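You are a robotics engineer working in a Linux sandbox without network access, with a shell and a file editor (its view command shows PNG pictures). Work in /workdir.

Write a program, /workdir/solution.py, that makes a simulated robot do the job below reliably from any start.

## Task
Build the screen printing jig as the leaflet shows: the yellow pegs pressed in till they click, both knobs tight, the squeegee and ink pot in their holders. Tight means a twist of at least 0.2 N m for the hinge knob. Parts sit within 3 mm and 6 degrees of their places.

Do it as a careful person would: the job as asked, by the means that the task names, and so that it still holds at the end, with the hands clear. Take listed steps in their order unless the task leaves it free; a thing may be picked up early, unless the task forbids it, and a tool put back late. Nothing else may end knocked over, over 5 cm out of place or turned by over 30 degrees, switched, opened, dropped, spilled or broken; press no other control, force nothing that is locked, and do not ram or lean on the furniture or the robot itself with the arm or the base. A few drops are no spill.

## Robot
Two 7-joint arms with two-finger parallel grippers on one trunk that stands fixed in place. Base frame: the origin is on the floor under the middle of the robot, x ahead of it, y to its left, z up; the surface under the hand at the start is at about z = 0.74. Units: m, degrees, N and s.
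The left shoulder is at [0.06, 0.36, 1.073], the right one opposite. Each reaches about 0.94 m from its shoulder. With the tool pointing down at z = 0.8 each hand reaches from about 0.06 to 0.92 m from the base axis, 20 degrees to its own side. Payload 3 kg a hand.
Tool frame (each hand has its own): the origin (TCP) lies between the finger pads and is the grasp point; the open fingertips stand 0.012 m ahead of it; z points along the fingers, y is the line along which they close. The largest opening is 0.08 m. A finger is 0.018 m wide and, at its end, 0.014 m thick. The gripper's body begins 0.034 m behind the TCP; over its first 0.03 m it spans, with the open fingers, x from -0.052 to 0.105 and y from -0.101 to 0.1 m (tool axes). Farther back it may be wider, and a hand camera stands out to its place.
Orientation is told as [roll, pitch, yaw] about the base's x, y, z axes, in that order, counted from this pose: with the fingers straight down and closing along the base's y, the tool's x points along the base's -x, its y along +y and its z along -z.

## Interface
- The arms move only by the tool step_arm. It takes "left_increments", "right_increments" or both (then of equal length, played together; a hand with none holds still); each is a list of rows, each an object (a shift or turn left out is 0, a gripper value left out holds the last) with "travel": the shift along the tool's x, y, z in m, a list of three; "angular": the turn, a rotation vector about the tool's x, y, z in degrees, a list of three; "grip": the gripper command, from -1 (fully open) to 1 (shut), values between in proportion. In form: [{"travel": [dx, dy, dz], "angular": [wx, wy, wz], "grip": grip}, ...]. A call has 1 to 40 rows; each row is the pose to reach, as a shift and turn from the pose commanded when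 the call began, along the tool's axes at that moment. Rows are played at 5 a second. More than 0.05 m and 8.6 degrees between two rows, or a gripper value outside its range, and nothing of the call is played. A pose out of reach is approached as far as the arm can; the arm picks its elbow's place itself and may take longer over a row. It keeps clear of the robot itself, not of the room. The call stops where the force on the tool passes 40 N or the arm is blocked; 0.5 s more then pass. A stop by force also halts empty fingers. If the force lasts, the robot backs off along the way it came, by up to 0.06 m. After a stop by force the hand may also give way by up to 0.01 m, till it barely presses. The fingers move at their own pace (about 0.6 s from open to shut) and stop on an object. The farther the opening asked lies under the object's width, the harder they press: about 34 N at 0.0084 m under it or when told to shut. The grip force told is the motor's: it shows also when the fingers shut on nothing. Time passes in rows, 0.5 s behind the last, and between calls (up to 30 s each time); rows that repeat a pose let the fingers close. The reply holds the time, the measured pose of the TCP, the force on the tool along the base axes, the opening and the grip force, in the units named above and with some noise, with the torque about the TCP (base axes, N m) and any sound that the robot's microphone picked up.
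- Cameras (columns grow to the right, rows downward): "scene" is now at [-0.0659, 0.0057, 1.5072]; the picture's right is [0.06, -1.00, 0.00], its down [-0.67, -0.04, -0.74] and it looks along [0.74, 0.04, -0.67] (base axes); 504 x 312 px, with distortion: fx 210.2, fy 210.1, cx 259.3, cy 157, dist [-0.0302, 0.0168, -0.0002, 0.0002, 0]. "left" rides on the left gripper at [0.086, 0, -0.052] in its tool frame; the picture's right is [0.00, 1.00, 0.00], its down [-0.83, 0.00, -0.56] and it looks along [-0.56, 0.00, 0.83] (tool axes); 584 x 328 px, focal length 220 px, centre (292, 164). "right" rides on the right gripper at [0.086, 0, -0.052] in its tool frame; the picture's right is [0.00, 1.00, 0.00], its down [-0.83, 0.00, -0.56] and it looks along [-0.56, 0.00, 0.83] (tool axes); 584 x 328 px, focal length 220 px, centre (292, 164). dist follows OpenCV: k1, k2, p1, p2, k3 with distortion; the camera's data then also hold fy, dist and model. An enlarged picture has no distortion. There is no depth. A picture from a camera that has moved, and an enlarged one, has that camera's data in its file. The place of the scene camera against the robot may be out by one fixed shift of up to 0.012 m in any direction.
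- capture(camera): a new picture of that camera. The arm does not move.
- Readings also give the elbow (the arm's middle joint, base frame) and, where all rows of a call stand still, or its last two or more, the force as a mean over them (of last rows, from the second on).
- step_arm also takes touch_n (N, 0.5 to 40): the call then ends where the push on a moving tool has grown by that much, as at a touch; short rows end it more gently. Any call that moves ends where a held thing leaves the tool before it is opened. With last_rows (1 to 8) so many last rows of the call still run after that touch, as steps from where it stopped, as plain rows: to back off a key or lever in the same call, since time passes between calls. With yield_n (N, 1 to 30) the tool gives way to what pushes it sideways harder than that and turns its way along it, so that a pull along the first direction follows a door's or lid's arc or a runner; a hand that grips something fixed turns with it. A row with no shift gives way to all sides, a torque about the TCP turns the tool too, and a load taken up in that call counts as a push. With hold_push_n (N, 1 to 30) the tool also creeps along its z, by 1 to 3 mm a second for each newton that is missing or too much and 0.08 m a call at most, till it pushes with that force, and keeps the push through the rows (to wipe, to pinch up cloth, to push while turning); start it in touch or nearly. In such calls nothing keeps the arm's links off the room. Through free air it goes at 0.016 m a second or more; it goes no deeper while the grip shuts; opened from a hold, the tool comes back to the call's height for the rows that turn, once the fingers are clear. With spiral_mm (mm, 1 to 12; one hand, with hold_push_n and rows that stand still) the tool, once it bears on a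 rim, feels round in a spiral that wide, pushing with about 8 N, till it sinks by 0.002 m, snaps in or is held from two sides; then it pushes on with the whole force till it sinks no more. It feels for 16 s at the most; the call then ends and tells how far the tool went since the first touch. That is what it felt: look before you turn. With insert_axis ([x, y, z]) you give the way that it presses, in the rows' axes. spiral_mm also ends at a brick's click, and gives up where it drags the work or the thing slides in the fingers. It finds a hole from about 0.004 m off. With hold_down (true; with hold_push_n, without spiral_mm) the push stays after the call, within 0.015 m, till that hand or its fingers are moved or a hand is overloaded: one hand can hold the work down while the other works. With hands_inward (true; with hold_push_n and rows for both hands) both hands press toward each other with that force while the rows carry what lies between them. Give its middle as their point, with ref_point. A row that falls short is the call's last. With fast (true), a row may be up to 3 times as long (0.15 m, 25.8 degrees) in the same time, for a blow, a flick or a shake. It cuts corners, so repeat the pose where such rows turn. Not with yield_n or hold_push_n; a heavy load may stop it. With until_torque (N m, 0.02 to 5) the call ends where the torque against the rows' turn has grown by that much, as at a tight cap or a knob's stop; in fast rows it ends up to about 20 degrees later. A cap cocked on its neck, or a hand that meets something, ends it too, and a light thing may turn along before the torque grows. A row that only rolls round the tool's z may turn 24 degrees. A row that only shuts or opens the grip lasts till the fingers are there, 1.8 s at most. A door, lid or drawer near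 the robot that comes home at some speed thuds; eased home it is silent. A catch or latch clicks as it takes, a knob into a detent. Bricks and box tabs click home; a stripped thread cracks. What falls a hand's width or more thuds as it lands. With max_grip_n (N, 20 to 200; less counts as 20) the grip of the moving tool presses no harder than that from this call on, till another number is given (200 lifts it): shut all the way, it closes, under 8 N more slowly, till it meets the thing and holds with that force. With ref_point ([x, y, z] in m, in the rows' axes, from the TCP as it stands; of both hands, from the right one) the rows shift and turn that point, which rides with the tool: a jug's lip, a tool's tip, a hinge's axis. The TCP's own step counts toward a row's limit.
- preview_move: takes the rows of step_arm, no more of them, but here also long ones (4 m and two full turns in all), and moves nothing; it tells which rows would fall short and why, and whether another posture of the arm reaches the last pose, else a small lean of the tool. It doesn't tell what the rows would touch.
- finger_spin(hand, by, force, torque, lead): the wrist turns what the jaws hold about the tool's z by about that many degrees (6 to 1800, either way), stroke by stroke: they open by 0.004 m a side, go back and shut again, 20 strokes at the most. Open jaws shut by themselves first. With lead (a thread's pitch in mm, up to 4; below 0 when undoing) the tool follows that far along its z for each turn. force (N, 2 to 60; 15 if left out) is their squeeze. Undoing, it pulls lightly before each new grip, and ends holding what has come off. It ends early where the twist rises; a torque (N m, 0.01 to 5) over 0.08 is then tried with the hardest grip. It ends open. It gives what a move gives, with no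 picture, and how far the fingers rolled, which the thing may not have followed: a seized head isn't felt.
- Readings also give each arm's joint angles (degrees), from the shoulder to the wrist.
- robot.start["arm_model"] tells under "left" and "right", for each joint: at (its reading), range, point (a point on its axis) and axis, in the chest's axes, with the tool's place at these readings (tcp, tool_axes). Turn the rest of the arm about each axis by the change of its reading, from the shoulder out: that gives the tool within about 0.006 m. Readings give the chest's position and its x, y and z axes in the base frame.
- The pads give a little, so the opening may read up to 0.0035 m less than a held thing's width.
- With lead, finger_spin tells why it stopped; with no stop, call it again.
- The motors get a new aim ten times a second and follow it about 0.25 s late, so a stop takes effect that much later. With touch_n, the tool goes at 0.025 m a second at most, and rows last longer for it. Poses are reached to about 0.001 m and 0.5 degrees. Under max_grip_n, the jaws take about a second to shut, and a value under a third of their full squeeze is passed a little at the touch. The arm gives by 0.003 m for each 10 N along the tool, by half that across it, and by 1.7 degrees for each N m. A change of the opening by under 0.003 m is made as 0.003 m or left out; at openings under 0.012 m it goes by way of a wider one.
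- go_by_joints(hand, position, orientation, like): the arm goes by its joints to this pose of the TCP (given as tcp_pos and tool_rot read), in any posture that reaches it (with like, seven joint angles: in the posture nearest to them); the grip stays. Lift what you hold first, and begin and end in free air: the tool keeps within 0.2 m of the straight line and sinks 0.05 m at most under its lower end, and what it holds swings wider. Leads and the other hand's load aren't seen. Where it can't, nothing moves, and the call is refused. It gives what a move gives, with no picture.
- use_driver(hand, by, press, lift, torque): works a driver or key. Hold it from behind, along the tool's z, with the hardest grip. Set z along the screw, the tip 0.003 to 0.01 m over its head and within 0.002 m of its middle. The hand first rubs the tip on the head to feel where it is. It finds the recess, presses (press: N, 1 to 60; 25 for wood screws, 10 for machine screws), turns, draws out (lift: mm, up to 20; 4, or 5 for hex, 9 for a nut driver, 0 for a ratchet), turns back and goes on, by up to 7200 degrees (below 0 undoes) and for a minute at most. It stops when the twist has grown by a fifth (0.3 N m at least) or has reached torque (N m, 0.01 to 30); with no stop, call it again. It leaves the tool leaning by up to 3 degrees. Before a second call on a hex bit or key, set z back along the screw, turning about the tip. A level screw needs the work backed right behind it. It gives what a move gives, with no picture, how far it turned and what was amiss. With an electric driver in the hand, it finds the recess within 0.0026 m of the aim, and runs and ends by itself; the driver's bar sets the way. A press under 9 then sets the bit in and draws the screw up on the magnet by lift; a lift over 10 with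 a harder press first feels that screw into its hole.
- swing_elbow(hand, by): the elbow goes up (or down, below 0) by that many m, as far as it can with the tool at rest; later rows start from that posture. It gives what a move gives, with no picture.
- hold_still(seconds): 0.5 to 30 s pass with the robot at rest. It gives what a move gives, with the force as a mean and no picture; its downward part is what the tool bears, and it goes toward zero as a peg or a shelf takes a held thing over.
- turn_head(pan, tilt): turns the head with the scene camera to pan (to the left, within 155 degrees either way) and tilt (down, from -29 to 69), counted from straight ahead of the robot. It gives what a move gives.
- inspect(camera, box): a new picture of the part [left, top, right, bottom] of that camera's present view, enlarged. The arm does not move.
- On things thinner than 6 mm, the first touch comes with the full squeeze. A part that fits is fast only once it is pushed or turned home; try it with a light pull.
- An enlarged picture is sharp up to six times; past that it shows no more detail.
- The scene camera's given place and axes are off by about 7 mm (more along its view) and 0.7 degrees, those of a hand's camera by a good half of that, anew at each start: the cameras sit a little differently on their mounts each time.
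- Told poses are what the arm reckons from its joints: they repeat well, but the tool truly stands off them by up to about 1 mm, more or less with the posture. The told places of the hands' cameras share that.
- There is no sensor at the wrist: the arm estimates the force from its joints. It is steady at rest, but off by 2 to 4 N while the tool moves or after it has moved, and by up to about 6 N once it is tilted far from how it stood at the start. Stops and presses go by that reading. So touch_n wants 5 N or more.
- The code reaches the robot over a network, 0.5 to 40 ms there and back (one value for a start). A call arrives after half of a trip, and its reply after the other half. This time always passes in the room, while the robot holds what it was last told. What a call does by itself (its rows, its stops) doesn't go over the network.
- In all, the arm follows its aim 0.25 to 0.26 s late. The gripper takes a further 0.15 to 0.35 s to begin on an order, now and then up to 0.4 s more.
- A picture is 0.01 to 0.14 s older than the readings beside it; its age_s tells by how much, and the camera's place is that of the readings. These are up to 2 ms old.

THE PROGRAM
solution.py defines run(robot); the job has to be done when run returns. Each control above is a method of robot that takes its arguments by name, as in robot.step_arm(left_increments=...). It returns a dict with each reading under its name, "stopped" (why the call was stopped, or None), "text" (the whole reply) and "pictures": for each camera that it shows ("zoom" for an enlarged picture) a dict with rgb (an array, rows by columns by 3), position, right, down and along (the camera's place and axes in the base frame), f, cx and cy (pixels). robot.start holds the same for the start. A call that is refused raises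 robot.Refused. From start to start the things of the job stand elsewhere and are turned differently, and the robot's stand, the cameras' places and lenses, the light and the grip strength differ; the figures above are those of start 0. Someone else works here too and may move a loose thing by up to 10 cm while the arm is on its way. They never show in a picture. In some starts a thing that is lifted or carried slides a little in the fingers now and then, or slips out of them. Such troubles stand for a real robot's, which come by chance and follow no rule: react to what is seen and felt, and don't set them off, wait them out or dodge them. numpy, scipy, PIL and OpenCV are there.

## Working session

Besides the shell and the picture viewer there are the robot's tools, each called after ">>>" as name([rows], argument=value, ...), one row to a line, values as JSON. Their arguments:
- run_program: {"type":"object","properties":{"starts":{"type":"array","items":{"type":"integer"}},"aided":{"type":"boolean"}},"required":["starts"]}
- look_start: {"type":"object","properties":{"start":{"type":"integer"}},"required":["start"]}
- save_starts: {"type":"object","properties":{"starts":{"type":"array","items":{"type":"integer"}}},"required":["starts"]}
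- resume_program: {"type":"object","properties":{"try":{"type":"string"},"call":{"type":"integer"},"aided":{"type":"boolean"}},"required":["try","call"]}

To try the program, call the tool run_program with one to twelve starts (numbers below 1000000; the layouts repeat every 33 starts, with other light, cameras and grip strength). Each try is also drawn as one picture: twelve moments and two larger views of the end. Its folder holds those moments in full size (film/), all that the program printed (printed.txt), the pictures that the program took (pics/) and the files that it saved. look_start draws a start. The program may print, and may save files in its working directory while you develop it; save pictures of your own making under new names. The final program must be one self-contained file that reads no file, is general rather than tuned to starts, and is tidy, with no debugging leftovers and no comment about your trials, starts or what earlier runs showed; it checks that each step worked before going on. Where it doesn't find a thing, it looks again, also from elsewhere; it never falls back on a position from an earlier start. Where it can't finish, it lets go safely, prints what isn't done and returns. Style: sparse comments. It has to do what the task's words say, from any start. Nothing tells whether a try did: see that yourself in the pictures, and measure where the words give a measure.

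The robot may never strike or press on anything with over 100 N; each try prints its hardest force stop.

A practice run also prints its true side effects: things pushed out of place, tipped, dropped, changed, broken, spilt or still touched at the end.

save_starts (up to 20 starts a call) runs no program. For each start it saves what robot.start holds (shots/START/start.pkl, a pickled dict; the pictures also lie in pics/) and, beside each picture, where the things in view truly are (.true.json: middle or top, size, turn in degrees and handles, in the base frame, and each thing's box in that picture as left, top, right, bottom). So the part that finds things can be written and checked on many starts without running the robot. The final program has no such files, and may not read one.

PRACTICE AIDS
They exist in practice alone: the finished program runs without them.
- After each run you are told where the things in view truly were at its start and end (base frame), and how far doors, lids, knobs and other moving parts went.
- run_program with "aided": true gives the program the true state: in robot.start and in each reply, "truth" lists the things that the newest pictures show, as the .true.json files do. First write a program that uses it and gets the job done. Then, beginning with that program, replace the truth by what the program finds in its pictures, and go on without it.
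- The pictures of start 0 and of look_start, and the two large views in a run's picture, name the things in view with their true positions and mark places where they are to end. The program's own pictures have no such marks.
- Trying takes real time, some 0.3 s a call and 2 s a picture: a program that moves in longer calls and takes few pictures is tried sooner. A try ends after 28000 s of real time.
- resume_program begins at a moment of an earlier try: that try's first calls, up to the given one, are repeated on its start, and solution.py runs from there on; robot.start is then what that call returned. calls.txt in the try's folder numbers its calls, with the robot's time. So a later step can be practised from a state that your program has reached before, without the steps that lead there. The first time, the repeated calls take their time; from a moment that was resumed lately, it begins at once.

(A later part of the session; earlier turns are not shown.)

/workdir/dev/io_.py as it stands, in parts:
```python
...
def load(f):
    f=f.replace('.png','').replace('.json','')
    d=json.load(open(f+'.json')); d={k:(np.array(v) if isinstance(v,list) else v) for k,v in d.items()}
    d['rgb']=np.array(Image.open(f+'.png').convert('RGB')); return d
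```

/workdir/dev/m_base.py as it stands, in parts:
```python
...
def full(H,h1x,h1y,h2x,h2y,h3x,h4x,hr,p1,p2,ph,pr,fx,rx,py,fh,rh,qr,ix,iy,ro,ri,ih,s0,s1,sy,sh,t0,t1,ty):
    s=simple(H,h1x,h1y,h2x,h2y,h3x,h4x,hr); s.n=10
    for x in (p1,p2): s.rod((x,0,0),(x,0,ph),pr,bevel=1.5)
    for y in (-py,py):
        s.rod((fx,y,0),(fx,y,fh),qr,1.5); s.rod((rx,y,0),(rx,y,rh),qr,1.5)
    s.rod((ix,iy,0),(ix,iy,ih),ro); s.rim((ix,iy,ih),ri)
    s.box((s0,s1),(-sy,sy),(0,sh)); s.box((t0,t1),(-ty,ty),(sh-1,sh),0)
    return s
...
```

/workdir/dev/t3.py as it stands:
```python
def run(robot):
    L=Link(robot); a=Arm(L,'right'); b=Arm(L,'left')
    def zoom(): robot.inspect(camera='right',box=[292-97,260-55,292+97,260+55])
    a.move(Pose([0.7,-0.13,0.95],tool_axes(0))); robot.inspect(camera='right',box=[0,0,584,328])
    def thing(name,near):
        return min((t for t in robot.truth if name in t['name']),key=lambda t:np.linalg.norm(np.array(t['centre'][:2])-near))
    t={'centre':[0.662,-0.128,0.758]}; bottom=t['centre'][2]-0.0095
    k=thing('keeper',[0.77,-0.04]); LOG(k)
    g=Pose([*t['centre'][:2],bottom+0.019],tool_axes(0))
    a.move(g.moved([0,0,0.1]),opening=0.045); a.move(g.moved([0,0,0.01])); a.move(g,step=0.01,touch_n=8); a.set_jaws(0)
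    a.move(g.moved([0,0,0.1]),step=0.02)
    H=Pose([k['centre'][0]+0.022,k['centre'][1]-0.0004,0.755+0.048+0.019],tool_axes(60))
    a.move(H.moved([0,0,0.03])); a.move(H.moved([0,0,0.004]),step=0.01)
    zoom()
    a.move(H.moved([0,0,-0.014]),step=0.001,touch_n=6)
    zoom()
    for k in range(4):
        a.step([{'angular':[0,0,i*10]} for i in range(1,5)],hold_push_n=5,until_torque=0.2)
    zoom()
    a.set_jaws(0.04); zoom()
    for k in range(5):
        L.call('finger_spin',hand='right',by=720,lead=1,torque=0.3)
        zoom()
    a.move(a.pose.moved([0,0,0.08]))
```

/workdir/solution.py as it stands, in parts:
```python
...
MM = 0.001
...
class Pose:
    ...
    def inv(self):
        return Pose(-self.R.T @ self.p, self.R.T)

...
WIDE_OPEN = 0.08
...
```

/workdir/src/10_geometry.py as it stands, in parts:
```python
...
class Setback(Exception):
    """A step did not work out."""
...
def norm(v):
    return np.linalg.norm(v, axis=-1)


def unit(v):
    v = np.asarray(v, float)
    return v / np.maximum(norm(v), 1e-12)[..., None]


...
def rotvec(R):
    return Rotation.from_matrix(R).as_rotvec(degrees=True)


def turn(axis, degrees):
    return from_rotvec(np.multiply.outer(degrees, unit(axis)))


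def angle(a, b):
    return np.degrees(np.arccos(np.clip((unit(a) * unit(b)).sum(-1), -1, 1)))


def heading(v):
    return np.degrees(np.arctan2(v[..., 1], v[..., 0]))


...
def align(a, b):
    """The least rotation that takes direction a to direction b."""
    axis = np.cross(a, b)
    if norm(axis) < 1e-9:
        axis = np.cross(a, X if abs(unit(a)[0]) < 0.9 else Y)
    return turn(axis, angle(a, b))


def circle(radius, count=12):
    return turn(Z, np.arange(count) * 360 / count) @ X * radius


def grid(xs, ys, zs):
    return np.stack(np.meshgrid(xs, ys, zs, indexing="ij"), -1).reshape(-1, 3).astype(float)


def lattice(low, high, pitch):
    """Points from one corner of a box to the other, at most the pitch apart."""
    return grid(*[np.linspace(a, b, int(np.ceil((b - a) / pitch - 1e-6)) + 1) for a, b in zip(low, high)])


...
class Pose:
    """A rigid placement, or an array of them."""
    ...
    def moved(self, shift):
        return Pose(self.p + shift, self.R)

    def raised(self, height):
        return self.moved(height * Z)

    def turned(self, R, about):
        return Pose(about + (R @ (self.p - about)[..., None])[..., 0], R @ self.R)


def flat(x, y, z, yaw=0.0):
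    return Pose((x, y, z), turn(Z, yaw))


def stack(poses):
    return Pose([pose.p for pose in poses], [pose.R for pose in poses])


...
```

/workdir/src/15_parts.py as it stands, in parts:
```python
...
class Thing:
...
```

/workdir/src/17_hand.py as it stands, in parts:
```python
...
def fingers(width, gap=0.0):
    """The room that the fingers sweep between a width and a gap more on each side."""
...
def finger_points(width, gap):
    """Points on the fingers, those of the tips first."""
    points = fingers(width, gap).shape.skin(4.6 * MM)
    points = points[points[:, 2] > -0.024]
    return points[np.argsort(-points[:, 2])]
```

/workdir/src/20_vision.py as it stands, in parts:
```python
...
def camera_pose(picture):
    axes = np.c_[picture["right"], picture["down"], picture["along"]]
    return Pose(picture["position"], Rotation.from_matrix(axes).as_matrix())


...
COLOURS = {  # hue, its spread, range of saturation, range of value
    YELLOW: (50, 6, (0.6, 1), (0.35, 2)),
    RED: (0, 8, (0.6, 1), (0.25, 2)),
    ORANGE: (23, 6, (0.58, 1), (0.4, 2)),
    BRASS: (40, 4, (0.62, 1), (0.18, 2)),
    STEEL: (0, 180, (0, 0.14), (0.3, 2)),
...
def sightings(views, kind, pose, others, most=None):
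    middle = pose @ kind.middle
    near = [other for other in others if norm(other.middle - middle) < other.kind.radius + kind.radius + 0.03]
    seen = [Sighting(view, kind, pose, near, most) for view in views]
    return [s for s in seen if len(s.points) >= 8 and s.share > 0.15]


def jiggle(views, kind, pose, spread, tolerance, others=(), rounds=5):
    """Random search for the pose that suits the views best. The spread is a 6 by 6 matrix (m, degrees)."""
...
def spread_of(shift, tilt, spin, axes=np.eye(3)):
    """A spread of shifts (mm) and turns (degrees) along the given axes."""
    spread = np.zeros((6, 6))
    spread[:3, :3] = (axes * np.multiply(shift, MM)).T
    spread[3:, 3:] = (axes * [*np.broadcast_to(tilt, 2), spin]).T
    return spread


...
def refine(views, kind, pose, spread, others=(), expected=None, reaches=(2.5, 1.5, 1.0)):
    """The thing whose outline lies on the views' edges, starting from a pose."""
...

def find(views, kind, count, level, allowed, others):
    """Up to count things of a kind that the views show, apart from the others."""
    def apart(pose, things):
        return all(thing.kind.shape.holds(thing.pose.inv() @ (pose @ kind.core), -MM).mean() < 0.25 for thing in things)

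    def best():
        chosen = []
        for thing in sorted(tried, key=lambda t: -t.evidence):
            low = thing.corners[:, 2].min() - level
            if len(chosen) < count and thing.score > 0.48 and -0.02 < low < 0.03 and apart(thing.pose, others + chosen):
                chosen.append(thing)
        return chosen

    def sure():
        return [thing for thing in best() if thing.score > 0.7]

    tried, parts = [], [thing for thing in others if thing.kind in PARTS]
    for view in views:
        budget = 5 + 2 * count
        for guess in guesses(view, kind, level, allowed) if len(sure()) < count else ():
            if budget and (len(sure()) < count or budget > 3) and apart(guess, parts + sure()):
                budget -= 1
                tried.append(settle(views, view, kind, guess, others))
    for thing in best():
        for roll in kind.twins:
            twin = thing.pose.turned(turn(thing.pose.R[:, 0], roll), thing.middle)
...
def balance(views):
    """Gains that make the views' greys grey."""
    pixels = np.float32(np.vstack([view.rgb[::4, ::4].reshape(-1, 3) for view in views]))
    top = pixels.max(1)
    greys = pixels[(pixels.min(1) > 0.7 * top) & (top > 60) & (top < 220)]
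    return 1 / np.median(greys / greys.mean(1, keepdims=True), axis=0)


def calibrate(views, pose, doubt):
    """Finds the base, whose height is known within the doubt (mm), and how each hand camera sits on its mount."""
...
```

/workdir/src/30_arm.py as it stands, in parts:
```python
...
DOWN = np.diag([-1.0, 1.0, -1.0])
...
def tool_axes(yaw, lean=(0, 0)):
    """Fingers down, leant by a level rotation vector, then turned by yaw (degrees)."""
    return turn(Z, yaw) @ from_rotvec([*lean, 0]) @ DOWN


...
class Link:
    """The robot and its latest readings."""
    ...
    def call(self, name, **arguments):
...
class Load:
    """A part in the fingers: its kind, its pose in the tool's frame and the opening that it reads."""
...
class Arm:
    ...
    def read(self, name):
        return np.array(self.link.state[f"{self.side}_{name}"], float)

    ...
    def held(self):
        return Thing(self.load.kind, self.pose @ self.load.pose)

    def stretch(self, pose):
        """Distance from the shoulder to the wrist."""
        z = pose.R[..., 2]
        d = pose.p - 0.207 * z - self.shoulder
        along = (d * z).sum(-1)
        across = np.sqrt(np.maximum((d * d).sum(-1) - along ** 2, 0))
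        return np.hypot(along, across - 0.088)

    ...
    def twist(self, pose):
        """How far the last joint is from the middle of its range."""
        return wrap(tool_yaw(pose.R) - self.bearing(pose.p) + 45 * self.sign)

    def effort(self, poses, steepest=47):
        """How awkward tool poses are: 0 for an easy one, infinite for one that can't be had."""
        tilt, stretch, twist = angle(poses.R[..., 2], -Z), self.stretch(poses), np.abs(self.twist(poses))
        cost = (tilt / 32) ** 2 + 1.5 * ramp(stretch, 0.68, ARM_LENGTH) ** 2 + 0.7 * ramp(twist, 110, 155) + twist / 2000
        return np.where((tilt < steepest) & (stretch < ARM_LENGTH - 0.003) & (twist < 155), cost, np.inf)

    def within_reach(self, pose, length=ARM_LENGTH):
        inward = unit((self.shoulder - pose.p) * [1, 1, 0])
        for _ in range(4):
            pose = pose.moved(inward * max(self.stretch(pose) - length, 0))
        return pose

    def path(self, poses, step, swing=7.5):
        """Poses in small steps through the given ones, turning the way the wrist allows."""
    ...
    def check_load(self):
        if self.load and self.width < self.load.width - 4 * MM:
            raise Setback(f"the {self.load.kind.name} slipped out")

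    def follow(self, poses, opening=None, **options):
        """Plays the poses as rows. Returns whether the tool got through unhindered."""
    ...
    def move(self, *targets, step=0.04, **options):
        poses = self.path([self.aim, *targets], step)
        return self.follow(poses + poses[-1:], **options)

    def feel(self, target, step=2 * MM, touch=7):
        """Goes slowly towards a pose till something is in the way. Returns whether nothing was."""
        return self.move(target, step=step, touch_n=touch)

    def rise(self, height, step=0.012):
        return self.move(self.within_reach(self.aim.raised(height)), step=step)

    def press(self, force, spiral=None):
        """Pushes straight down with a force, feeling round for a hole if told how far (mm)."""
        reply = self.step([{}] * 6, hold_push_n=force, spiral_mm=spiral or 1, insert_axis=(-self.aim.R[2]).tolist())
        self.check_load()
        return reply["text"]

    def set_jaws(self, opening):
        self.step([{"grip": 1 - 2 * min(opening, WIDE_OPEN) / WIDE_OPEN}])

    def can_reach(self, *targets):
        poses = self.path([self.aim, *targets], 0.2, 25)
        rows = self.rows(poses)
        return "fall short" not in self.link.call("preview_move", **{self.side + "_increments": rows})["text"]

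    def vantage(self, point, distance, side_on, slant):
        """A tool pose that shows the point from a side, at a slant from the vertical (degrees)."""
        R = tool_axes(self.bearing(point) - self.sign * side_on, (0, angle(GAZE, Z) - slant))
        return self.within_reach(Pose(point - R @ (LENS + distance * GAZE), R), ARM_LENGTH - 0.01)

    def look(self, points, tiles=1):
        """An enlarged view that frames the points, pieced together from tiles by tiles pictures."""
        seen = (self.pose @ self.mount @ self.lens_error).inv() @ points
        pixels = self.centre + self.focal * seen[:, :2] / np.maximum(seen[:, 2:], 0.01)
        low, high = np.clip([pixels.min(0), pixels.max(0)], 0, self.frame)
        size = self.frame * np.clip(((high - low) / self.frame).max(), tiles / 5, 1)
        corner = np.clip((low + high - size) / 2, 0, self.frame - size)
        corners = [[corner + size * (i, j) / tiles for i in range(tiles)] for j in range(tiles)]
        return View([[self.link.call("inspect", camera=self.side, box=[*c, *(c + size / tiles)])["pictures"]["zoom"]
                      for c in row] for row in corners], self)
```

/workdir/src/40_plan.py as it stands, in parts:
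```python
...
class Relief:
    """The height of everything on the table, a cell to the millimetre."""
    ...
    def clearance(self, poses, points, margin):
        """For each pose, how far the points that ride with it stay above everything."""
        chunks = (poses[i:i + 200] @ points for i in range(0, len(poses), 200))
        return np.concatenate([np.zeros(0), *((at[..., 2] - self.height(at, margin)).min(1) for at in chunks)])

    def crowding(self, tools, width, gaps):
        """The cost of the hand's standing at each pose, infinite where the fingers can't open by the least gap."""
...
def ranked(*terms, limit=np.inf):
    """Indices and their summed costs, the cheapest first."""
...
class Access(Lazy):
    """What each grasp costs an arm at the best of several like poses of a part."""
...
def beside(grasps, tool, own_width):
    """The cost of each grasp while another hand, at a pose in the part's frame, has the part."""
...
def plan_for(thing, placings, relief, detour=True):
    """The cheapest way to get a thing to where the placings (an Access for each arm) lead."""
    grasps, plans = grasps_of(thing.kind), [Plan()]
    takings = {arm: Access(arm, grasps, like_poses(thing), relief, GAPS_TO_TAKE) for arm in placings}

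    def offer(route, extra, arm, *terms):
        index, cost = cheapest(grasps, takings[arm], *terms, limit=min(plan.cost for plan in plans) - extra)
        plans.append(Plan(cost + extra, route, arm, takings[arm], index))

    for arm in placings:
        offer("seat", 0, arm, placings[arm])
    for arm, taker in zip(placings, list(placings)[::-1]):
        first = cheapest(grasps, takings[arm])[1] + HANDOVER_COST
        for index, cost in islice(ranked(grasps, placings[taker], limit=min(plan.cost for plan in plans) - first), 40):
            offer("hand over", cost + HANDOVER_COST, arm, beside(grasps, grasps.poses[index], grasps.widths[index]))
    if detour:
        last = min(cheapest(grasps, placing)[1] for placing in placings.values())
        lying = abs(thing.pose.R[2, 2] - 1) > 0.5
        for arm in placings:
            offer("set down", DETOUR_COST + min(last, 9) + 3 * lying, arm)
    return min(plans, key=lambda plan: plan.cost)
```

```bash
cd /workdir; cat > src/50_bench.py <<'EOF'


# ---------------------------------------------------------------- knowing the bench

class Bench:
    """The arms, and what they have seen on the table."""

    def __init__(self, robot):
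        self.link = Link(robot)
        self.arms = [Arm(self.link, "right"), Arm(self.link, "left")]
        self.table, self.base = 0.74, None
        self.trays, self.furniture, self.loose = {}, [], []
        self.mounted = {}  # seat: the part's kind and its pose on the base

    def other(self, arm):
        return self.arms[arm is self.arms[0]]

    def nearer(self, point):
        return min(self.arms, key=lambda arm: norm(point - arm.shoulder))

    def jig(self):
        return [self.base] * bool(self.base) + [Thing(kind, self.base.pose @ pose) for kind, pose in self.mounted.values()]

    def things(self, without=None):
        return [thing for thing in self.jig() + list(self.trays.values()) + self.loose if thing is not without]

    def relief(self, without=None):
        return Relief(self.things(without) + self.furniture, self.table)

    def park(self, arm):
        rest = Pose([0.42, 0.5 * arm.sign, 1.02], DOWN)
        if norm(arm.aim.p - rest.p) > 0.02:
            self.travel(arm, rest, alone=False)

    def travel(self, arm, target, opening=None, alone=True):
        """Takes a hand over everything to a pose, or to the nearest free one above it."""
        if alone:
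            self.park(self.other(arm))
        relief = self.relief()
        points = np.vstack([BODY_POINTS, finger_points(round(max(arm.width, opening or 0), 3), 0),
                            arm.load.pose @ arm.load.kind.skin if arm.load else np.zeros((0, 3))])
        low = min(arm.aim.p[2], target.p[2])
        level = stack(arm.path([pose.raised(low - pose.p[2]) for pose in (arm.aim, target)], 0.01))
        cruise = low + max(0.022 - relief.clearance(level, points, 12).min(), 0)
        target = target.raised(max(0.008 - relief.clearance(stack([target]), points, 6)[0], 0))
        corners = [arm.within_reach(pose.raised(cruise - pose.p[2])) for pose in (arm.aim, target) if pose.p[2] < cruise - 0.002]
        poses = arm.path([arm.aim, *[corner for corner in corners for _ in range(2)], target, target], 0.035)
        if not arm.follow(poses, opening):
            raise Setback(f"the {arm.side} arm was stopped on its way")

    def view_from(self, arm, point, radius, distance, side_on, slant, tiles=1):
        self.travel(arm, arm.vantage(point, distance, side_on, slant), WIDE_OPEN)
        return arm.look(point + circle(radius), tiles)

    def spot_base(self):
        """Roughly where the head camera sees the base."""
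        for pan, tilt in ((None, None), (0, 45), (20, 45), (-20, 45), (0, 60)):
            if pan is not None:
                self.link.call("turn_head", pan=pan, tilt=tilt)
            picture = self.link.call("capture", camera="scene")["pictures"]["scene"]
            hue, saturation, value = cv2.split(cv2.cvtColor(picture["rgb"] / np.float32(255), cv2.COLOR_RGB2HSV))
            v, u = np.nonzero((np.abs(hue - COLOURS[TEAL][0]) < 24) & (saturation > 0.43) & (value > 0.2))
            eye = camera_pose(picture)
            rays = np.c_[u - picture["cx"], v - picture["cy"], np.full(len(u), picture["f"])] @ eye.R.T
            points = eye.p + rays * (self.table + BASE_HEIGHT - eye.p[2]) / np.minimum(rays[:, 2:], -1)
            points = points[(np.abs(points[:, :2] - (0.7, 0)) < (0.3, 0.5)).all(1)]
            if len(points) > 300:
                return np.median(points, axis=0)
        raise Setback("the base is not to be seen")

    def find_base(self, swing):
        """Finds the base with both hand cameras, and calibrates them on it."""
        for arm in self.arms:
            self.park(arm)
        middle, views, felt = self.spot_base(), [], []
        for arm in self.arms:
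            own = [self.view_from(arm, middle, 0.19, 0.27, side_on + swing, slant)
                   for side_on, slant in ((-70, 28), (0, 48), (70, 18), (165, 2))]
            arm.balance, views = balance(own), views + own
        tries = (find([view], BASE, 1, self.table + 0.003, lambda p: norm(p - middle) < 0.08, []) for view in views[2:])
        self.base = next((found[0] for found in tries if found), None)
        if not self.base:
            raise Setback("the base is not recognised")
        self.base.pose = calibrate(views, self.base.pose, 20)
        for arm in self.arms[::-1]:
            felt += self.feel_base(arm)
        if felt:
            self.base.pose = calibrate(views, self.base.pose.raised(np.mean(felt) - self.base.pose.p[2]), 0.1)
        self.table = self.base.pose.p[2] - BASE_HEIGHT

    def feel_base(self, arm):
        """The height of the base's top by touch, if that is near what was seen."""
        spot = self.base.pose @ np.array([-0.02, 0, FINGER_LENGTH])
        tools = stack([Pose(spot, R) for R in turn(Z, np.arange(0, 360, 15)) @ DOWN])
        cost = arm.effort(tools) + self.relief().crowding(tools.raised(0.003), 0, (0,))
        if np.isinf(cost.min()):
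            return []
        tool = tools[cost.argmin()]
        self.travel(arm, tool.raised(0.03), 0)
        touched = arm.feel(tool.raised(0.005), 4 * MM) and not arm.feel(tool.raised(-0.006), 0.6 * MM)
        height = arm.pose.p[2] - FINGER_LENGTH
        arm.rise(0.04)
        return [height] if touched and abs(height - self.base.pose.p[2]) < 0.004 else []

    def survey(self, arm, swing=0):
        """Looks over a hand's tray and what lies on and around it."""
        side = arm.side
        level = self.base.pose.p[2] - BASE_HEIGHT + TRAY_HEIGHT
        guess = self.trays[side].pose if side in self.trays else flat(*self.base.pose.p[:2] + (0.01, 0.295 * arm.sign), level)
        aim = guess.p + (0.03, 0.02 * arm.sign, 0)
        views = [self.view_from(arm, aim, 0.24, 0.4, side_on + swing, slant, 2) for side_on, slant in ((170, 10), (55, 20), (-60, 22))]
        tray = locate(views, TRAYS[side], guess, spread_of((15, 15, 0.5), 0.1, 4), self.jig())
        if tray.score < 0.3:
            found = find(views, TRAYS[side], 1, self.table, lambda p: norm(p - guess.p) < 0.15, [])
            if not found:
                raise Setback(f"the {side} tray is not recognised")
            tray = found[0]
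        self.trays[side] = Thing(tray.kind, flat(*tray.pose.p[:2], level, heading(tray.pose.R[:, 0])))
        if side == "left" and not self.furniture:
            rim = locate(views, BIN_RIM, flat(*guess.p[:2] + (0, 0.175), self.table + 0.06), spread_of((0.1, 10, 0.5), 0.01, 1))
            behind = flat(tray.pose.p[0] + 0.16, self.base.pose.p[1], self.table)
            self.furniture = [Thing(BIN, rim.pose), Thing(BEHIND_TRAYS, behind)]
        return views, aim

    def stock_up(self, arm, swing=0):
        views, aim = self.survey(arm, swing)
        self.review(views, aim, 0.3)
        known = [thing.kind for thing in self.loose if self.side_of(thing) == arm.side]
        for kind in dict.fromkeys(STOCK[arm.side]):
            self.gather(views, kind, aim, 0.31, STOCK[arm.side].count(kind) - known.count(kind))

    def side_of(self, thing):
        return "left" if thing.middle[1] > self.base.pose.p[1] else "right"

    def missing(self, kind):
        here = [thing.kind for thing in self.things()] + [arm.load.kind for arm in self.arms if arm.load]
        return len(STEPS[kind]) - here.count(kind)

    def gather(self, views, kind, centre, radius, most=3, levels=None):
        """Adds the parts of a kind that are missing, where the views show them near a point."""
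        found = []
        for level in levels or [self.table + TRAY_HEIGHT]:
            count = min(self.missing(kind), most - len(found))
            if count > 0:
                new = find(views, kind, count, level, lambda p: norm((p - centre)[:, :2]) < radius, self.things())
                self.loose, found = self.loose + new, found + new
        return found

    def review(self, views, centre, radius):
        """Checks the loose parts near a point against new views, and looks for those that have gone."""
        gone = []
        for thing in [thing for thing in self.loose if norm(thing.middle - centre) < radius]:
            others = self.things(thing)
            if sum(s.share for s in sightings(views, thing.kind, thing.pose, others)) > 0.8:
                seen = refine(views, thing.kind, thing.pose, spread_of(1.5, 2, 3), others)
                if seen.score < 0.6 * thing.score:
                    self.loose.remove(thing)
                    gone.append(thing.kind)
        for kind in gone:
            self.gather(views, kind, centre, radius + 0.1, 1)

    def levels(self, point):
        """The heights that a part near a point may rest at."""
        levels = [self.table + TRAY_HEIGHT]
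        if np.abs(self.base.pose.inv() @ point)[:2].max() < 0.16:
            levels += [self.base.pose.p[2] + 0.01 * k for k in range(1 + 2 * bool(self.mounted))][::2]
        return levels

    def examine(self, thing):
        """Looks closely from two sides. Returns the part as it now lies, if it is still about, and the views."""
        arm, middle, kind = self.nearer(thing.middle), thing.middle, thing.kind
        if arm.stretch(Pose(middle, DOWN)) < 0.66 and self.side_of(thing) != arm.side:
            arm = self.other(arm) if self.other(arm).stretch(Pose(middle, DOWN)) < 0.7 else arm
        side_ons = sorted((-50, 50), key=lambda s: abs(arm.twist(arm.vantage(middle, 0.2, s, 25)) - arm.twist(arm.aim)))
        views = [self.view_from(arm, middle, kind.radius + 0.045, 0.17 + kind.radius * 0.7, side_on, 25) for side_on in side_ons]
        self.loose.remove(thing)
        others = self.things()
        found = find(views, kind, 1, thing.corners[:, 2].min(), lambda p: norm((p - middle)[:, :2]) < 0.05, others, [thing.pose])
        self.loose += found
        self.review(views, middle, kind.radius + 0.07)
        return (self.at_rest(views, found[0]) if found else None), views

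    def at_rest(self, views, thing):
        """Makes a fit more exact where the part seems to lie flat on something known."""
        kind, up = thing.kind, thing.pose.R[2]
        if kind.period == 0 and abs(up[2]) < 0.5:
            face = unit(up * (1, 1, 0))
        else:
            face = np.sign(up) * (np.abs(up) == np.abs(up).max())
        pose = thing.pose.turned(align(thing.pose.R @ face, Z), thing.middle)
        points = pose @ kind.skin
        gap = points[:, 2].min() - self.relief(thing).height(points[points[:, 2] < points[:, 2].min() + MM]).max()
        pose, doubt = (pose.raised(-gap), 0.3) if abs(gap) < 2.5 * MM else (pose, 3)
        level = refine(views, kind, pose, spread_of((3, 3, doubt), 0.3, 5), self.things(thing))
        if angle(up, face) < 15 and level.evidence > 0.93 * thing.evidence:
            thing.pose = level.pose
        return thing

    def search(self, kind, near=None):
        """Looks for a missing part: around a point first, then over the trays, the base and the rest of the table."""
        def sweep(point, swing):
            arm = self.nearer(point)
            point = np.r_[point[:2], self.table]
            views = [self.view_from(arm, point, 0.2, 0.33, side_on + swing, slant, 2) for side_on, slant in ((150, 10), (40, 24))]
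            self.review(views, point, 0.2)
            self.gather(views, kind, point, 0.24, 1, self.levels(point))

        middle = np.mean([tray.pose.p for tray in self.trays.values()], axis=0)
        spots = middle + grid((-0.06, 0.16), (-0.5, -0.25, 0, 0.3), 0)
        spots = [near] * (near is not None) + sorted(spots, key=lambda spot: norm(spot - (middle if near is None else near)))
        wanted = self.missing(kind) - 1
        for swing in (0, -90):
            for spot in spots:
                if self.missing(kind) > wanted:
                    sweep(spot, swing)
        if self.missing(kind) > wanted:
            raise Setback(f"a {kind.name} is nowhere to be seen")

    def follow_base(self, views, others=()):
        """Brings the base's pose up to date."""
        others = self.jig()[1:] + list(others)
        seen = refine(views, BASE, self.base.pose, spread_of((3, 3, 0.1), 0.02, 2), others)
        for shift, spin in ((8, 4), (40, 12)):
            if seen.score < 0.45:
                seen = max(seen, locate(views, BASE, self.base.pose, spread_of((shift, shift, 0.1), 0.02, spin)), key=lambda t: t.score)
        if seen.score < 0.35:
            raise Setback("the base is not where it was")
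        self.base.pose = flat(*seen.pose.p[:2], self.base.pose.p[2], heading(seen.pose.R[:, 0]))

    def look_at_base(self, arm):
        views = [self.view_from(arm, self.base.pose.p, 0.19, 0.28, 60, 18)]
        try:
            self.follow_base(views)
        except Setback:
            self.park(arm)
            middle = self.spot_base()
            views = [self.view_from(arm, middle, 0.22, 0.33, side_on, 15) for side_on in (150, 40)]
            for found in find(views, BASE, 1, self.table + 0.003, lambda p: norm(p - middle) < 0.1, []):
                self.base.pose = flat(*found.pose.p[:2], self.base.pose.p[2], heading(found.pose.R[:, 0]))
            self.follow_base(views)

    def look_in_hand(self, arm, view, others=()):
        """Brings the held part's pose in the fingers up to date."""
        kind, tool, expected = arm.load.kind, arm.pose, arm.held.pose
        loose = spread_of((3, 0.4, 3), 1, 1, tool.R)
        loose[4] *= 8
        seen = refine([view], kind, expected, loose, others)
        if seen.score < 0.6:
            seen = max(seen, locate([view], kind, expected, loose * 2, others), key=lambda thing: thing.evidence)
        if seen.score < 0.3:
            raise Setback(f"the {kind.name} is not seen in the fingers")
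        if norm(seen.corners - expected @ kind.corners).max() < 2 * MM:
            seen = refine([view], kind, seen.pose, loose * 0.25, others, expected, (1.0,))
        arm.load.pose = tool.inv() @ seen.pose
EOF
cat > src/60_job.py <<'EOF'


# ---------------------------------------------------------------- the job

class Job(Bench):
    def placings(self, kind, seat, relief, grasps=None):
        places = self.base.pose @ seat.pose @ kind.likenesses
        return {arm: Access(arm, grasps or grasps_of(kind), places, relief, GAPS_TO_LEAVE) for arm in self.arms}

    def plan(self, thing, seat, detour=True):
        relief = self.relief(thing)
        return plan_for(thing, self.placings(thing.kind, seat, relief), relief, detour)

    def grip(self, arm, kind, pose, width):
        """Shuts the fingers on a part that is at a pose."""
        inside = arm.pose.inv() @ pose
        arm.set_jaws(0)
        if not -4 * MM < arm.width - width < 2.5 * MM:
            raise Setback(f"the fingers did not get the {kind.name}")
        arm.load = Load(kind, inside, arm.width)

    def pick(self, thing, plan, views):
        arm, kind, relief = plan.arm, thing.kind, self.relief(thing)
        tool = plan.place @ plan.grasp
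        opening, up = relief.opening(tool, plan.width), unit(Z - tool.R[:, 1] * tool.R[2, 1])
        top = max(thing.corners[:, 2].max() + 0.03 - tool.p[2], 0.04)
        self.travel(arm, tool.moved(top * up), opening)
        view = arm.look(thing.middle + circle(kind.radius + 0.02))
        seen = refine([view], kind, plan.place, spread_of((1.5, 1.5, 0.3), 0.5, 2), self.things(thing))
        if seen.score < 0.65 * thing.score or norm(seen.pose @ kind.corners - plan.place @ kind.corners).max() > 4 * MM:
            raise Setback(f"the {kind.name} is not where it was")
        tool = seen.pose @ plan.grasp
        if not (arm.feel(tool.moved((top - 0.012) * up), 4 * MM) and arm.feel(tool) or norm(arm.pose.p - tool.p) < 1.5 * MM):
            raise Setback(f"something is in the way of the fingers at the {kind.name}")
        self.grip(arm, kind, seen.pose, plan.width)
        arm.load.pose = plan.grasp.inv()
        self.loose.remove(thing)
        arm.rise(0.006, 0.003)
        if not arm.rise(self.lift_needed(arm)):
            raise Setback(f"the {kind.name} does not come up")

    def lift_needed(self, arm):
        points = arm.load.pose @ arm.load.kind.skin
        return max(0.015 - self.relief().clearance(stack([arm.aim]), points, 6)[0], 0.02)

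    def let_go(self, arm):
        """Opens a little and lifts the hand off. Returns the part as it was left."""
        thing, width = arm.held, arm.load.width + MM
        arm.load = None
        arm.set_jaws(min(self.relief().opening(arm.pose, round(width, 3)), width + 0.01))
        arm.aim = Pose(arm.pose.p, arm.aim.R)
        arm.rise(max(thing.corners[:, 2].max() + 0.03 - arm.aim.p[2], 0.04), 0.008)
        return thing

    def hand_over(self, giver, seat):
        """Passes the load to the other hand, in a grasp that suits the seat."""
        taker, kind, relief = self.other(giver), giver.load.kind, self.relief()
        grasps = grasps_of(kind)
        self.look_in_hand(giver, giver.look(giver.held.corners))
        near = beside(grasps, giver.load.pose.inv(), round(giver.load.width + MM, 3))
        for index, _ in islice(ranked(grasps, self.placings(kind, seat, relief)[taker], near), 6):
            grasp, width = grasps.poses[index], grasps.widths[index]
            meeting = self.meeting(giver, taker, giver.load.pose @ grasp, relief)
            if meeting:
                break
        else:
            raise Setback(f"the hands can't pass the {kind.name}")
        self.travel(giver, meeting)
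        self.look_in_hand(giver, giver.look(giver.held.corners))
        back = Pose((0, 0, -0.045))
        self.travel_beside(taker, giver.held.pose @ grasp @ back, min(width + 0.01, WIDE_OPEN))
        giver.check_load()
        hand = [Thing(fingers(round(giver.width, 4)), giver.pose), Thing(BODY, giver.pose)]
        view = taker.look(giver.held.middle + np.vstack([np.eye(3), -np.eye(3)]) * (kind.radius + 0.01))
        seen = refine([view], kind, giver.held.pose, spread_of(1, 1, 1), hand)
        pose = seen.pose if seen.score > 0.5 else giver.held.pose
        try:
            if not taker.feel(pose @ grasp, 3 * MM) and norm(taker.pose.p - (pose @ grasp).p) > 2 * MM:
                raise Setback(f"the hands met over the {kind.name}")
            self.grip(taker, kind, pose, width)
        except Setback:
            taker.set_jaws(width + 0.01)
            taker.move(pose @ grasp @ back @ back, step=0.01)
            raise
        taker.load.pose = grasp.inv()
        width, giver.load = giver.load.width, None
        giver.set_jaws(width + 0.008)
        giver.move(giver.aim @ Pose((0, 0, -0.03)), step=0.006)
        giver.move(giver.aim @ Pose((0, 0, -0.06)))
        self.park(giver)
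        taker.check_load()
        return taker

    def travel_beside(self, arm, target, opening):
        """Brings a hand to a pose near the other hand, from its own side."""
        self.travel(arm, target.moved((0, 0.08 * arm.sign, 0.04)), opening, alone=False)
        if not arm.move(target, step=0.02):
            raise Setback(f"the {arm.side} arm was stopped on its way")

    def meeting(self, giver, taker, between, relief):
        """A pose of the giving hand at which the other can take up its pose relative to it."""
        a, b = Z, between.R[:, 2]
        across = unit(a - b) * -giver.sign
        up = unit(np.cross(np.cross(across, 1e-3 * X - a - b), across))
        frame = np.array([np.cross(across, up), across, up])
        turns = [turn(Z, yaw) @ turn(X, pitch) @ turn(Y, roll) @ frame
                 for yaw in (0, -20, 20) for pitch in (0, -8, 8) for roll in range(-180, 180, 20)]
        middle = np.mean([tray.pose.p for tray in self.trays.values()], axis=0)
        tools = Pose(np.tile([min(middle[0] - 0.07, 0.68), 0, self.table], (len(turns), 1)), turns)
        points = np.vstack([BODY_POINTS, between @ BODY_POINTS, giver.load.pose @ giver.load.kind.skin])
        tools = tools.moved(np.outer(np.maximum(0.03 - relief.clearance(tools, points, 12), 0.09), Z))
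        cost = giver.effort(tools, 100) + taker.effort(tools @ between, 100)
        return next((tools[k] for k in np.argsort(cost)[:3] if np.isfinite(cost[k]) and giver.can_reach(tools[k])), None)

    def poses_to_leave(self, arm, places, relief):
        """The tool's poses that put its load at the places, and their costs."""
        tools = places @ arm.load.pose.inv()
        cost = arm.effort(tools, 52)
        fit = np.isfinite(cost)
        cost[fit] += relief.crowding(tools[fit], round(arm.load.width + MM, 3), GAPS_TO_LEAVE)
        return tools, cost

    def set_down(self, arm, seat=None):
        """Lays the load on a free place on a tray; if a seat is given, one from which it can be taken there."""
        kind, relief = arm.load.kind, self.relief()
        level = self.table + TRAY_HEIGHT
        spots = np.vstack([tray.pose @ lattice((-0.135, -0.12, 0), (0.11, 0.12, 0), 0.025) for tray in self.trays.values()])
        turns = [turn(Z, yaw) @ lie @ turn(Z, spin) for yaw in range(0, 360, 20) for lie in kind.lies
                 for spin in (0, 90, 180, 270) if spin % (kind.period or 90) == 0 and (spin == 0 or abs(lie[2, 2]) < 0.5)]
        turns = [R for R in turns if (R @ arm.load.pose.R[2])[2] < -0.6]
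        places = stack([Pose(spot - R @ kind.middle - ((kind.corners - kind.middle) @ R[2]).min() * Z, R)
                        for spot in spots[relief.height(spots, 12) < level + MM] for R in turns] or [arm.held.pose])
        places = places[np.isfinite(arm.effort(places @ arm.load.pose.inv(), 52))]
        places = places[relief.clearance(places, kind.skin, 6) > -MM]
        places = places[relief.height(places @ kind.skin).min(1) > level - MM]
        tools = places @ arm.load.pose.inv()
        rough = (arm.effort(tools, 52) + 4 * norm(tools.p - arm.aim.p) + 6 * np.abs(places.p[:, 1])
                 + sum(relief.clearance(places, kind.skin, margin) < -MM for margin in (14, 24)))
        options = []
        for k in np.argsort(rough):
            if len(options) < (12 if seat else 1) and not any(
                    norm(places.p[k] - places.p[j]) < 0.12 and norm(rotvec(places.R[k].T @ places.R[j])) < 50 for _, j in options):
                if np.isfinite(self.poses_to_leave(arm, places[k:k + 1], relief)[1][0]):
                    options.append((rough[k], k))
        if not options:
            raise Setback(f"there is no room to set the {kind.name} down")
        if seat:
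            placings = self.placings(kind, seat, relief)
            options = [(0.3 * cost + min(plan_for(Thing(kind, places[k]), placings, relief, False).cost, 99), k) for cost, k in options]
        place = places[min(options)[1]]
        self.travel(arm, (place @ arm.load.pose.inv()).raised(0.03))
        self.look_in_hand(arm, arm.look(arm.held.corners))
        tool = place @ arm.load.pose.inv()
        if arm.feel(tool.raised(0.005), 3 * MM):
            arm.feel(tool.raised(-0.003), 0.7 * MM, 5)
        self.loose.append(self.let_go(arm))

    def line_up(self, arm, seat):
        """From just above the seat, the tool's pose that has the load in it."""
        kind = arm.load.kind
        for _ in range(3):
            tools, cost = self.poses_to_leave(arm, self.base.pose @ seat.pose @ self.turns_in_seat(arm), self.relief())
            if np.isinf(cost.min()):
                return None
            cost += norm(rotvec(arm.aim.R.T @ tools.R)) / 400
            tool = tools[cost.argmin()]
            self.travel(arm, tool.raised(seat.entry + 0.018))
            place = self.base.pose @ seat.pose
            views = [arm.look(np.vstack([arm.held.corners, place @ kind.corners]) + 0.012 * np.array([X, -X, Y, -Y])[:, None].repeat(2 * len(kind.corners), 1).reshape(4, -1, 3).mean(0)),
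                     arm.look(self.base.corners)]
            self.look_in_hand(arm, views[0])
            self.follow_base(views, [arm.held])
            tools = self.base.pose @ seat.pose @ self.turns_in_seat(arm) @ arm.load.pose.inv()
            tool = tools[norm(rotvec(arm.aim.R.T @ tools.R)).argmin()]
            if norm((tool.p - arm.aim.p)[:2]) < 0.008 and norm(rotvec(arm.aim.R.T @ tool.R)) < 5:
                return tool
        return None

    @staticmethod
    def turns_in_seat(arm):
        return arm.load.kind.likenesses

    def insert(self, arm, seat, tool):
        """Lowers the load into its seat. Returns whether it went home."""
        def left():
            return arm.pose.p[2] - tool.p[2]

        kind = arm.load.kind
        arm.move(tool.raised(seat.entry + 0.008), step=0.004)
        arm.feel(tool.raised(-0.002), MM, 6)
        if kind is PEG:
            return any("snap" in arm.press(28, 4 if left() > 0.006 else 1) for _ in range(2))
        for _ in range(3):
            if left() < 2 * MM:
                return True
            arm.press(8, 3.5)
        return left() < 2 * MM

    def seat(self, arm, seat):
        """Puts the load in its seat. Returns False if this grasp does not allow that."""
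        kind = arm.load.kind
        for _ in range(3):
            tool = self.line_up(arm, seat)
            if not tool:
                return False
            if self.insert(arm, seat, tool):
                break
            arm.aim = Pose(arm.pose.p, arm.aim.R)
            arm.rise(tool.p[2] + seat.entry + 0.018 - arm.aim.p[2], 0.004)
        else:
            return False
        self.loose.append(self.let_go(arm))
        self.verify(arm, self.loose[-1], seat)
        return True

    def verify(self, arm, thing, seat):
        """Counts a part as mounted if a new look shows it in its seat."""
        kind = thing.kind
        views = [arm.look(thing.middle + circle(kind.radius + 0.03)), arm.look(self.base.corners)]
        self.follow_base(views, [thing])
        places = self.base.pose @ seat.pose @ kind.likenesses
        place = places[norm(rotvec(thing.pose.R.T @ places.R)).argmin()]
        seen = refine(views[:1], kind, place, spread_of((0.7, 0.7, 2), 1.5, 1.5), self.jig())
        error = place.inv() @ seen.pose
        if seen.score < 0.4 or norm(error.p) > 2.5 * MM or angle(error.R[:, 2], Z) > 4:
            raise Setback(f"the {kind.name} is not in its seat")
        self.loose.remove(thing)
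        self.mounted[seat] = kind, self.base.pose.inv() @ place

    def deliver(self, arm, seat, route):
        if route == "seat" and self.seat(arm, seat):
            return
        if route == "hand over":
            arm = self.hand_over(arm, seat)
            if self.seat(arm, seat):
                return
        self.set_down(arm, seat)

    def recover(self):
        """Empties the hands and lifts them clear."""
        for arm in self.arms:
            arm.aim = arm.pose
            if arm.load and arm.width > arm.load.width - 4 * MM:
                try:
                    arm.rise(self.lift_needed(arm))
                    self.set_down(arm)
                except Setback:
                    pass
            if arm.load:
                self.last_seen, arm.load = arm.held.middle, None
            if arm.aim.p[2] < self.table + 0.12:
                arm.set_jaws(max(arm.width + 0.008, 0.02))
                arm.rise(0.05, 0.008)

    def next_pair(self, kind):
        """A loose part of the kind and a free seat for it."""
        seats = [seat for seat in STEPS[kind] if seat not in self.mounted]
        if self.missing(kind) and (self.last_seen is not None or not any(thing.kind is kind for thing in self.loose)):
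            near, self.last_seen = self.last_seen, None
            self.search(kind, near)
        things = [thing for thing in self.loose if thing.kind is kind]
        if len(things) == 1 or kind is PEG:
            thing = min(things, key=lambda thing: min(self.plan(thing, seats[0]).cost, 99) - 99 * self.over_base(thing))
            return thing, min(seats, key=lambda seat: norm(self.base.pose @ seat.pose.p - thing.middle) * (kind is not PEG))
        things.sort(key=lambda thing: not self.over_base(thing))
        order = min((seats, seats[::-1]), key=lambda order: sum(
            norm(self.base.pose @ seat.pose.p - self.nearer(thing.middle).shoulder) ** 4 for thing, seat in zip(things, order)))
        return things[0], order[0]

    def over_base(self, thing, margin=0.0):
        return bool((np.abs(self.base.pose.inv() @ (thing.pose @ thing.kind.skin))[:, :2] < np.array([0.12, 0.115]) + margin).all(1).any())

    def mount_one(self, kind):
        thing, seat = self.next_pair(kind)
        self.last_seen = thing.middle
        thing, views = self.examine(thing)
        if not thing:
            raise Setback(f"the {kind.name} has gone from its place")
        self.last_seen = None
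        plan = self.plan(thing, seat)
        if not plan.route:
            return self.rake(thing)
        self.pick(thing, plan, views)
        self.deliver(plan.arm, seat, plan.route)

    def rake(self, thing):
        raise Setback(f"the {thing.kind.name} can't be grasped")

    def persist(self, action, *arguments, tries=4):
        """Repeats an action after setbacks."""
        for left in range(tries, 0, -1):
            try:
                return action(*arguments)
            except Setback as setback:
                print(f"Setback: {setback}.")
                self.recover()
                if left == 1:
                    raise

    def knob_stretch(self, base):
        return max(min(arm.stretch(Pose(base @ seat.pose.p + 0.01 * Z, DOWN)) for arm in self.arms) for seat in STEPS[KNOB])

    def draw_base_near(self):
        """Pulls the base by a pin till upright hands reach both knobs."""
        front = max(tray.corners[:, 0].min() for tray in self.trays.values())
        pulls = np.arange(0, max(self.base.pose.p[0] - front - 0.035, 0.001), 0.005)
        pull = next((pull for pull in pulls if self.knob_stretch(self.base.pose.moved(-pull * X)) < 0.683), pulls[-1])
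        if pull < 0.012:
            return
        pin = min(self.base.pose @ PINS, key=lambda pin: abs(pin[1] - self.base.pose.p[1]) + 0.1 * pin[0])
        arm = self.nearer(pin)
        tools = stack([Pose(pin - R @ (FINGER_LENGTH * Z) + (MM + 0.009 * np.sin(np.radians(abs(lean)))) * Z, R)
                       for yaw in (-90, 90) for lean in range(-20, 21, 5) for R in [tool_axes(yaw, (0, lean))]])
        cost = arm.effort(tools) + self.relief().crowding(tools.raised(0.5 * MM), 0.014, (3 * MM,))
        if np.isinf(cost.min()):
            raise Setback("the base's pin is out of reach")
        grasp = self.base.pose.inv() @ tools[cost.argmin()]
        self.travel(arm, (self.base.pose @ grasp).raised(0.05), 0.024)
        self.follow_base([arm.look(self.base.corners)])
        arm.feel((self.base.pose @ grasp).raised(0.012), 4 * MM) and arm.feel(self.base.pose @ grasp, MM)
        arm.set_jaws(0)
        start = arm.pose.p
        if abs(arm.width - 0.0075) < 0.003:
            arm.move(arm.aim.moved(-pull * X), step=0.004)
        self.base.pose = self.base.pose.moved((arm.pose.p - start) * (1, 1, 0))
        arm.set_jaws(0.02)
        arm.aim = arm.pose
        arm.rise(0.05)
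        self.look_at_base(arm)
        if self.knob_stretch(self.base.pose) > 0.703:
            raise Setback("the base is still too far away")

    def tighten(self, seat):
        """Runs a knob down its post till it is tight."""
        def tools_at(pose):
            return stack([Pose(self.base.pose @ pose.p + 0.0215 * Z, R) for R in turn(Z, np.arange(0, 360, 10)) @ DOWN])

        pose = self.mounted[seat][1]
        arm = min(self.arms, key=lambda arm: arm.stretch(tools_at(pose)[0]))
        k = np.abs(arm.twist(tools_at(pose))).argmin()
        self.travel(arm, tools_at(pose)[k].raised(0.04), 0.04)
        self.follow_base([arm.look(self.base.corners)])
        if not arm.feel(tools_at(pose)[k]):
            raise Setback("the fingers don't get round the knob")
        for _ in range(6):
            reply = self.link.call("finger_spin", hand=arm.side, by=1080, lead=1, torque=KNOB_TORQUE)
            arm.aim = arm.pose
            if "torque asked" in reply["text"]:
                break
        arm.rise(0.05)
        self.mounted[seat] = KNOB, seat.pose.raised(-KNOB_TRAVEL)

    def prepare(self):
        swings = iter((0, 30, -30, 15) * 3)
        self.persist(lambda: self.find_base(next(swings)))
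        self.home = self.base.pose
        for arm in self.arms[::-1]:
            self.persist(lambda: self.stock_up(arm))
        self.persist(self.draw_base_near)

    def build(self):
        self.last_seen = None
        self.prepare()
        for kind, seats in STEPS.items():
            for _ in range(4 * len(seats)):
                if any(seat not in self.mounted for seat in seats):
                    self.persist(self.mount_one, kind)
            for seat in seats if kind is KNOB else ():
                self.persist(self.tighten, seat)


KNOB_TORQUE = 0.35


def run(robot):
    Job(robot).build()
EOF
python3 - <<'EOF'
p='/workdir/src/20_vision.py'; s=open(p).read()
s=s.replace('''def find(views, kind, count, level, allowed, others):''','''def locate(views, kind, pose, spread, others=()):
    """The thing that the views show within a spread of a pose."""
    tolerance = max(np.abs(spread[:3]).max() / 2, 1.5 * MM)
    rough = jiggle(views, kind, pose, spread, tolerance, others)
    rough = jiggle(views, kind, rough, spread * 0.3, tolerance * 0.3, others)
    return refine(views, kind, rough, spread, others)


def find(views, kind, count, level, allowed, others, hints=()):''')
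s=s.replace('''    tried, parts = [], [thing for thing in others if thing.kind in PARTS]
''','''    tried = [refine(views, kind, hint, spread_of(5, 10, 10), others) for hint in hints]
    parts = [thing for thing in others if thing.kind in PARTS]
''')
open(p,'w').write(s)
p='/workdir/src/60_job.py'; s=open(p).read()
a=s.index("            views = [arm.look(np.vstack([arm.held"); b=s.index("            self.look_in_hand(arm, views[0])")
s=s[:a]+'''            views = [arm.look(np.vstack([arm.held.corners, place @ kind.corners]), margin=0.008), arm.look(self.base.corners)]
'''+s[b:]
s=s.replace("giver.look(giver.held.corners)","giver.look(giver.held.corners, margin=0.008)").replace("arm.look(arm.held.corners))","arm.look(arm.held.corners, margin=0.008))")
s=s.replace("taker.look(giver.held.middle + np.vstack([np.eye(3), -np.eye(3)]) * (kind.radius + 0.01))","taker.look(giver.held.corners, margin=0.01)")
s=s.replace("arm.look(thing.middle + circle(kind.radius + 0.02))","arm.look(thing.corners, margin=0.02)").replace("arm.look(thing.middle + circle(kind.radius + 0.03))","arm.look(thing.corners, margin=0.025)")
open(p,'w').write(s)
p='/workdir/src/30_arm.py'; s=open(p).read()
s=s.replace('''    def look(self, points, tiles=1):''','''    def look(self, points, tiles=1, margin=0.0):''').replace('''        low, high = np.clip([pixels.min(0), pixels.max(0)], 0, self.frame)
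''','''        border = self.focal * margin / np.maximum(seen[:, 2:], 0.03)
        low, high = np.clip([(pixels - border).min(0), (pixels + border).max(0)], 0, self.frame)
''')
open(p,'w').write(s)
EOF
```

```text
(no output)
```

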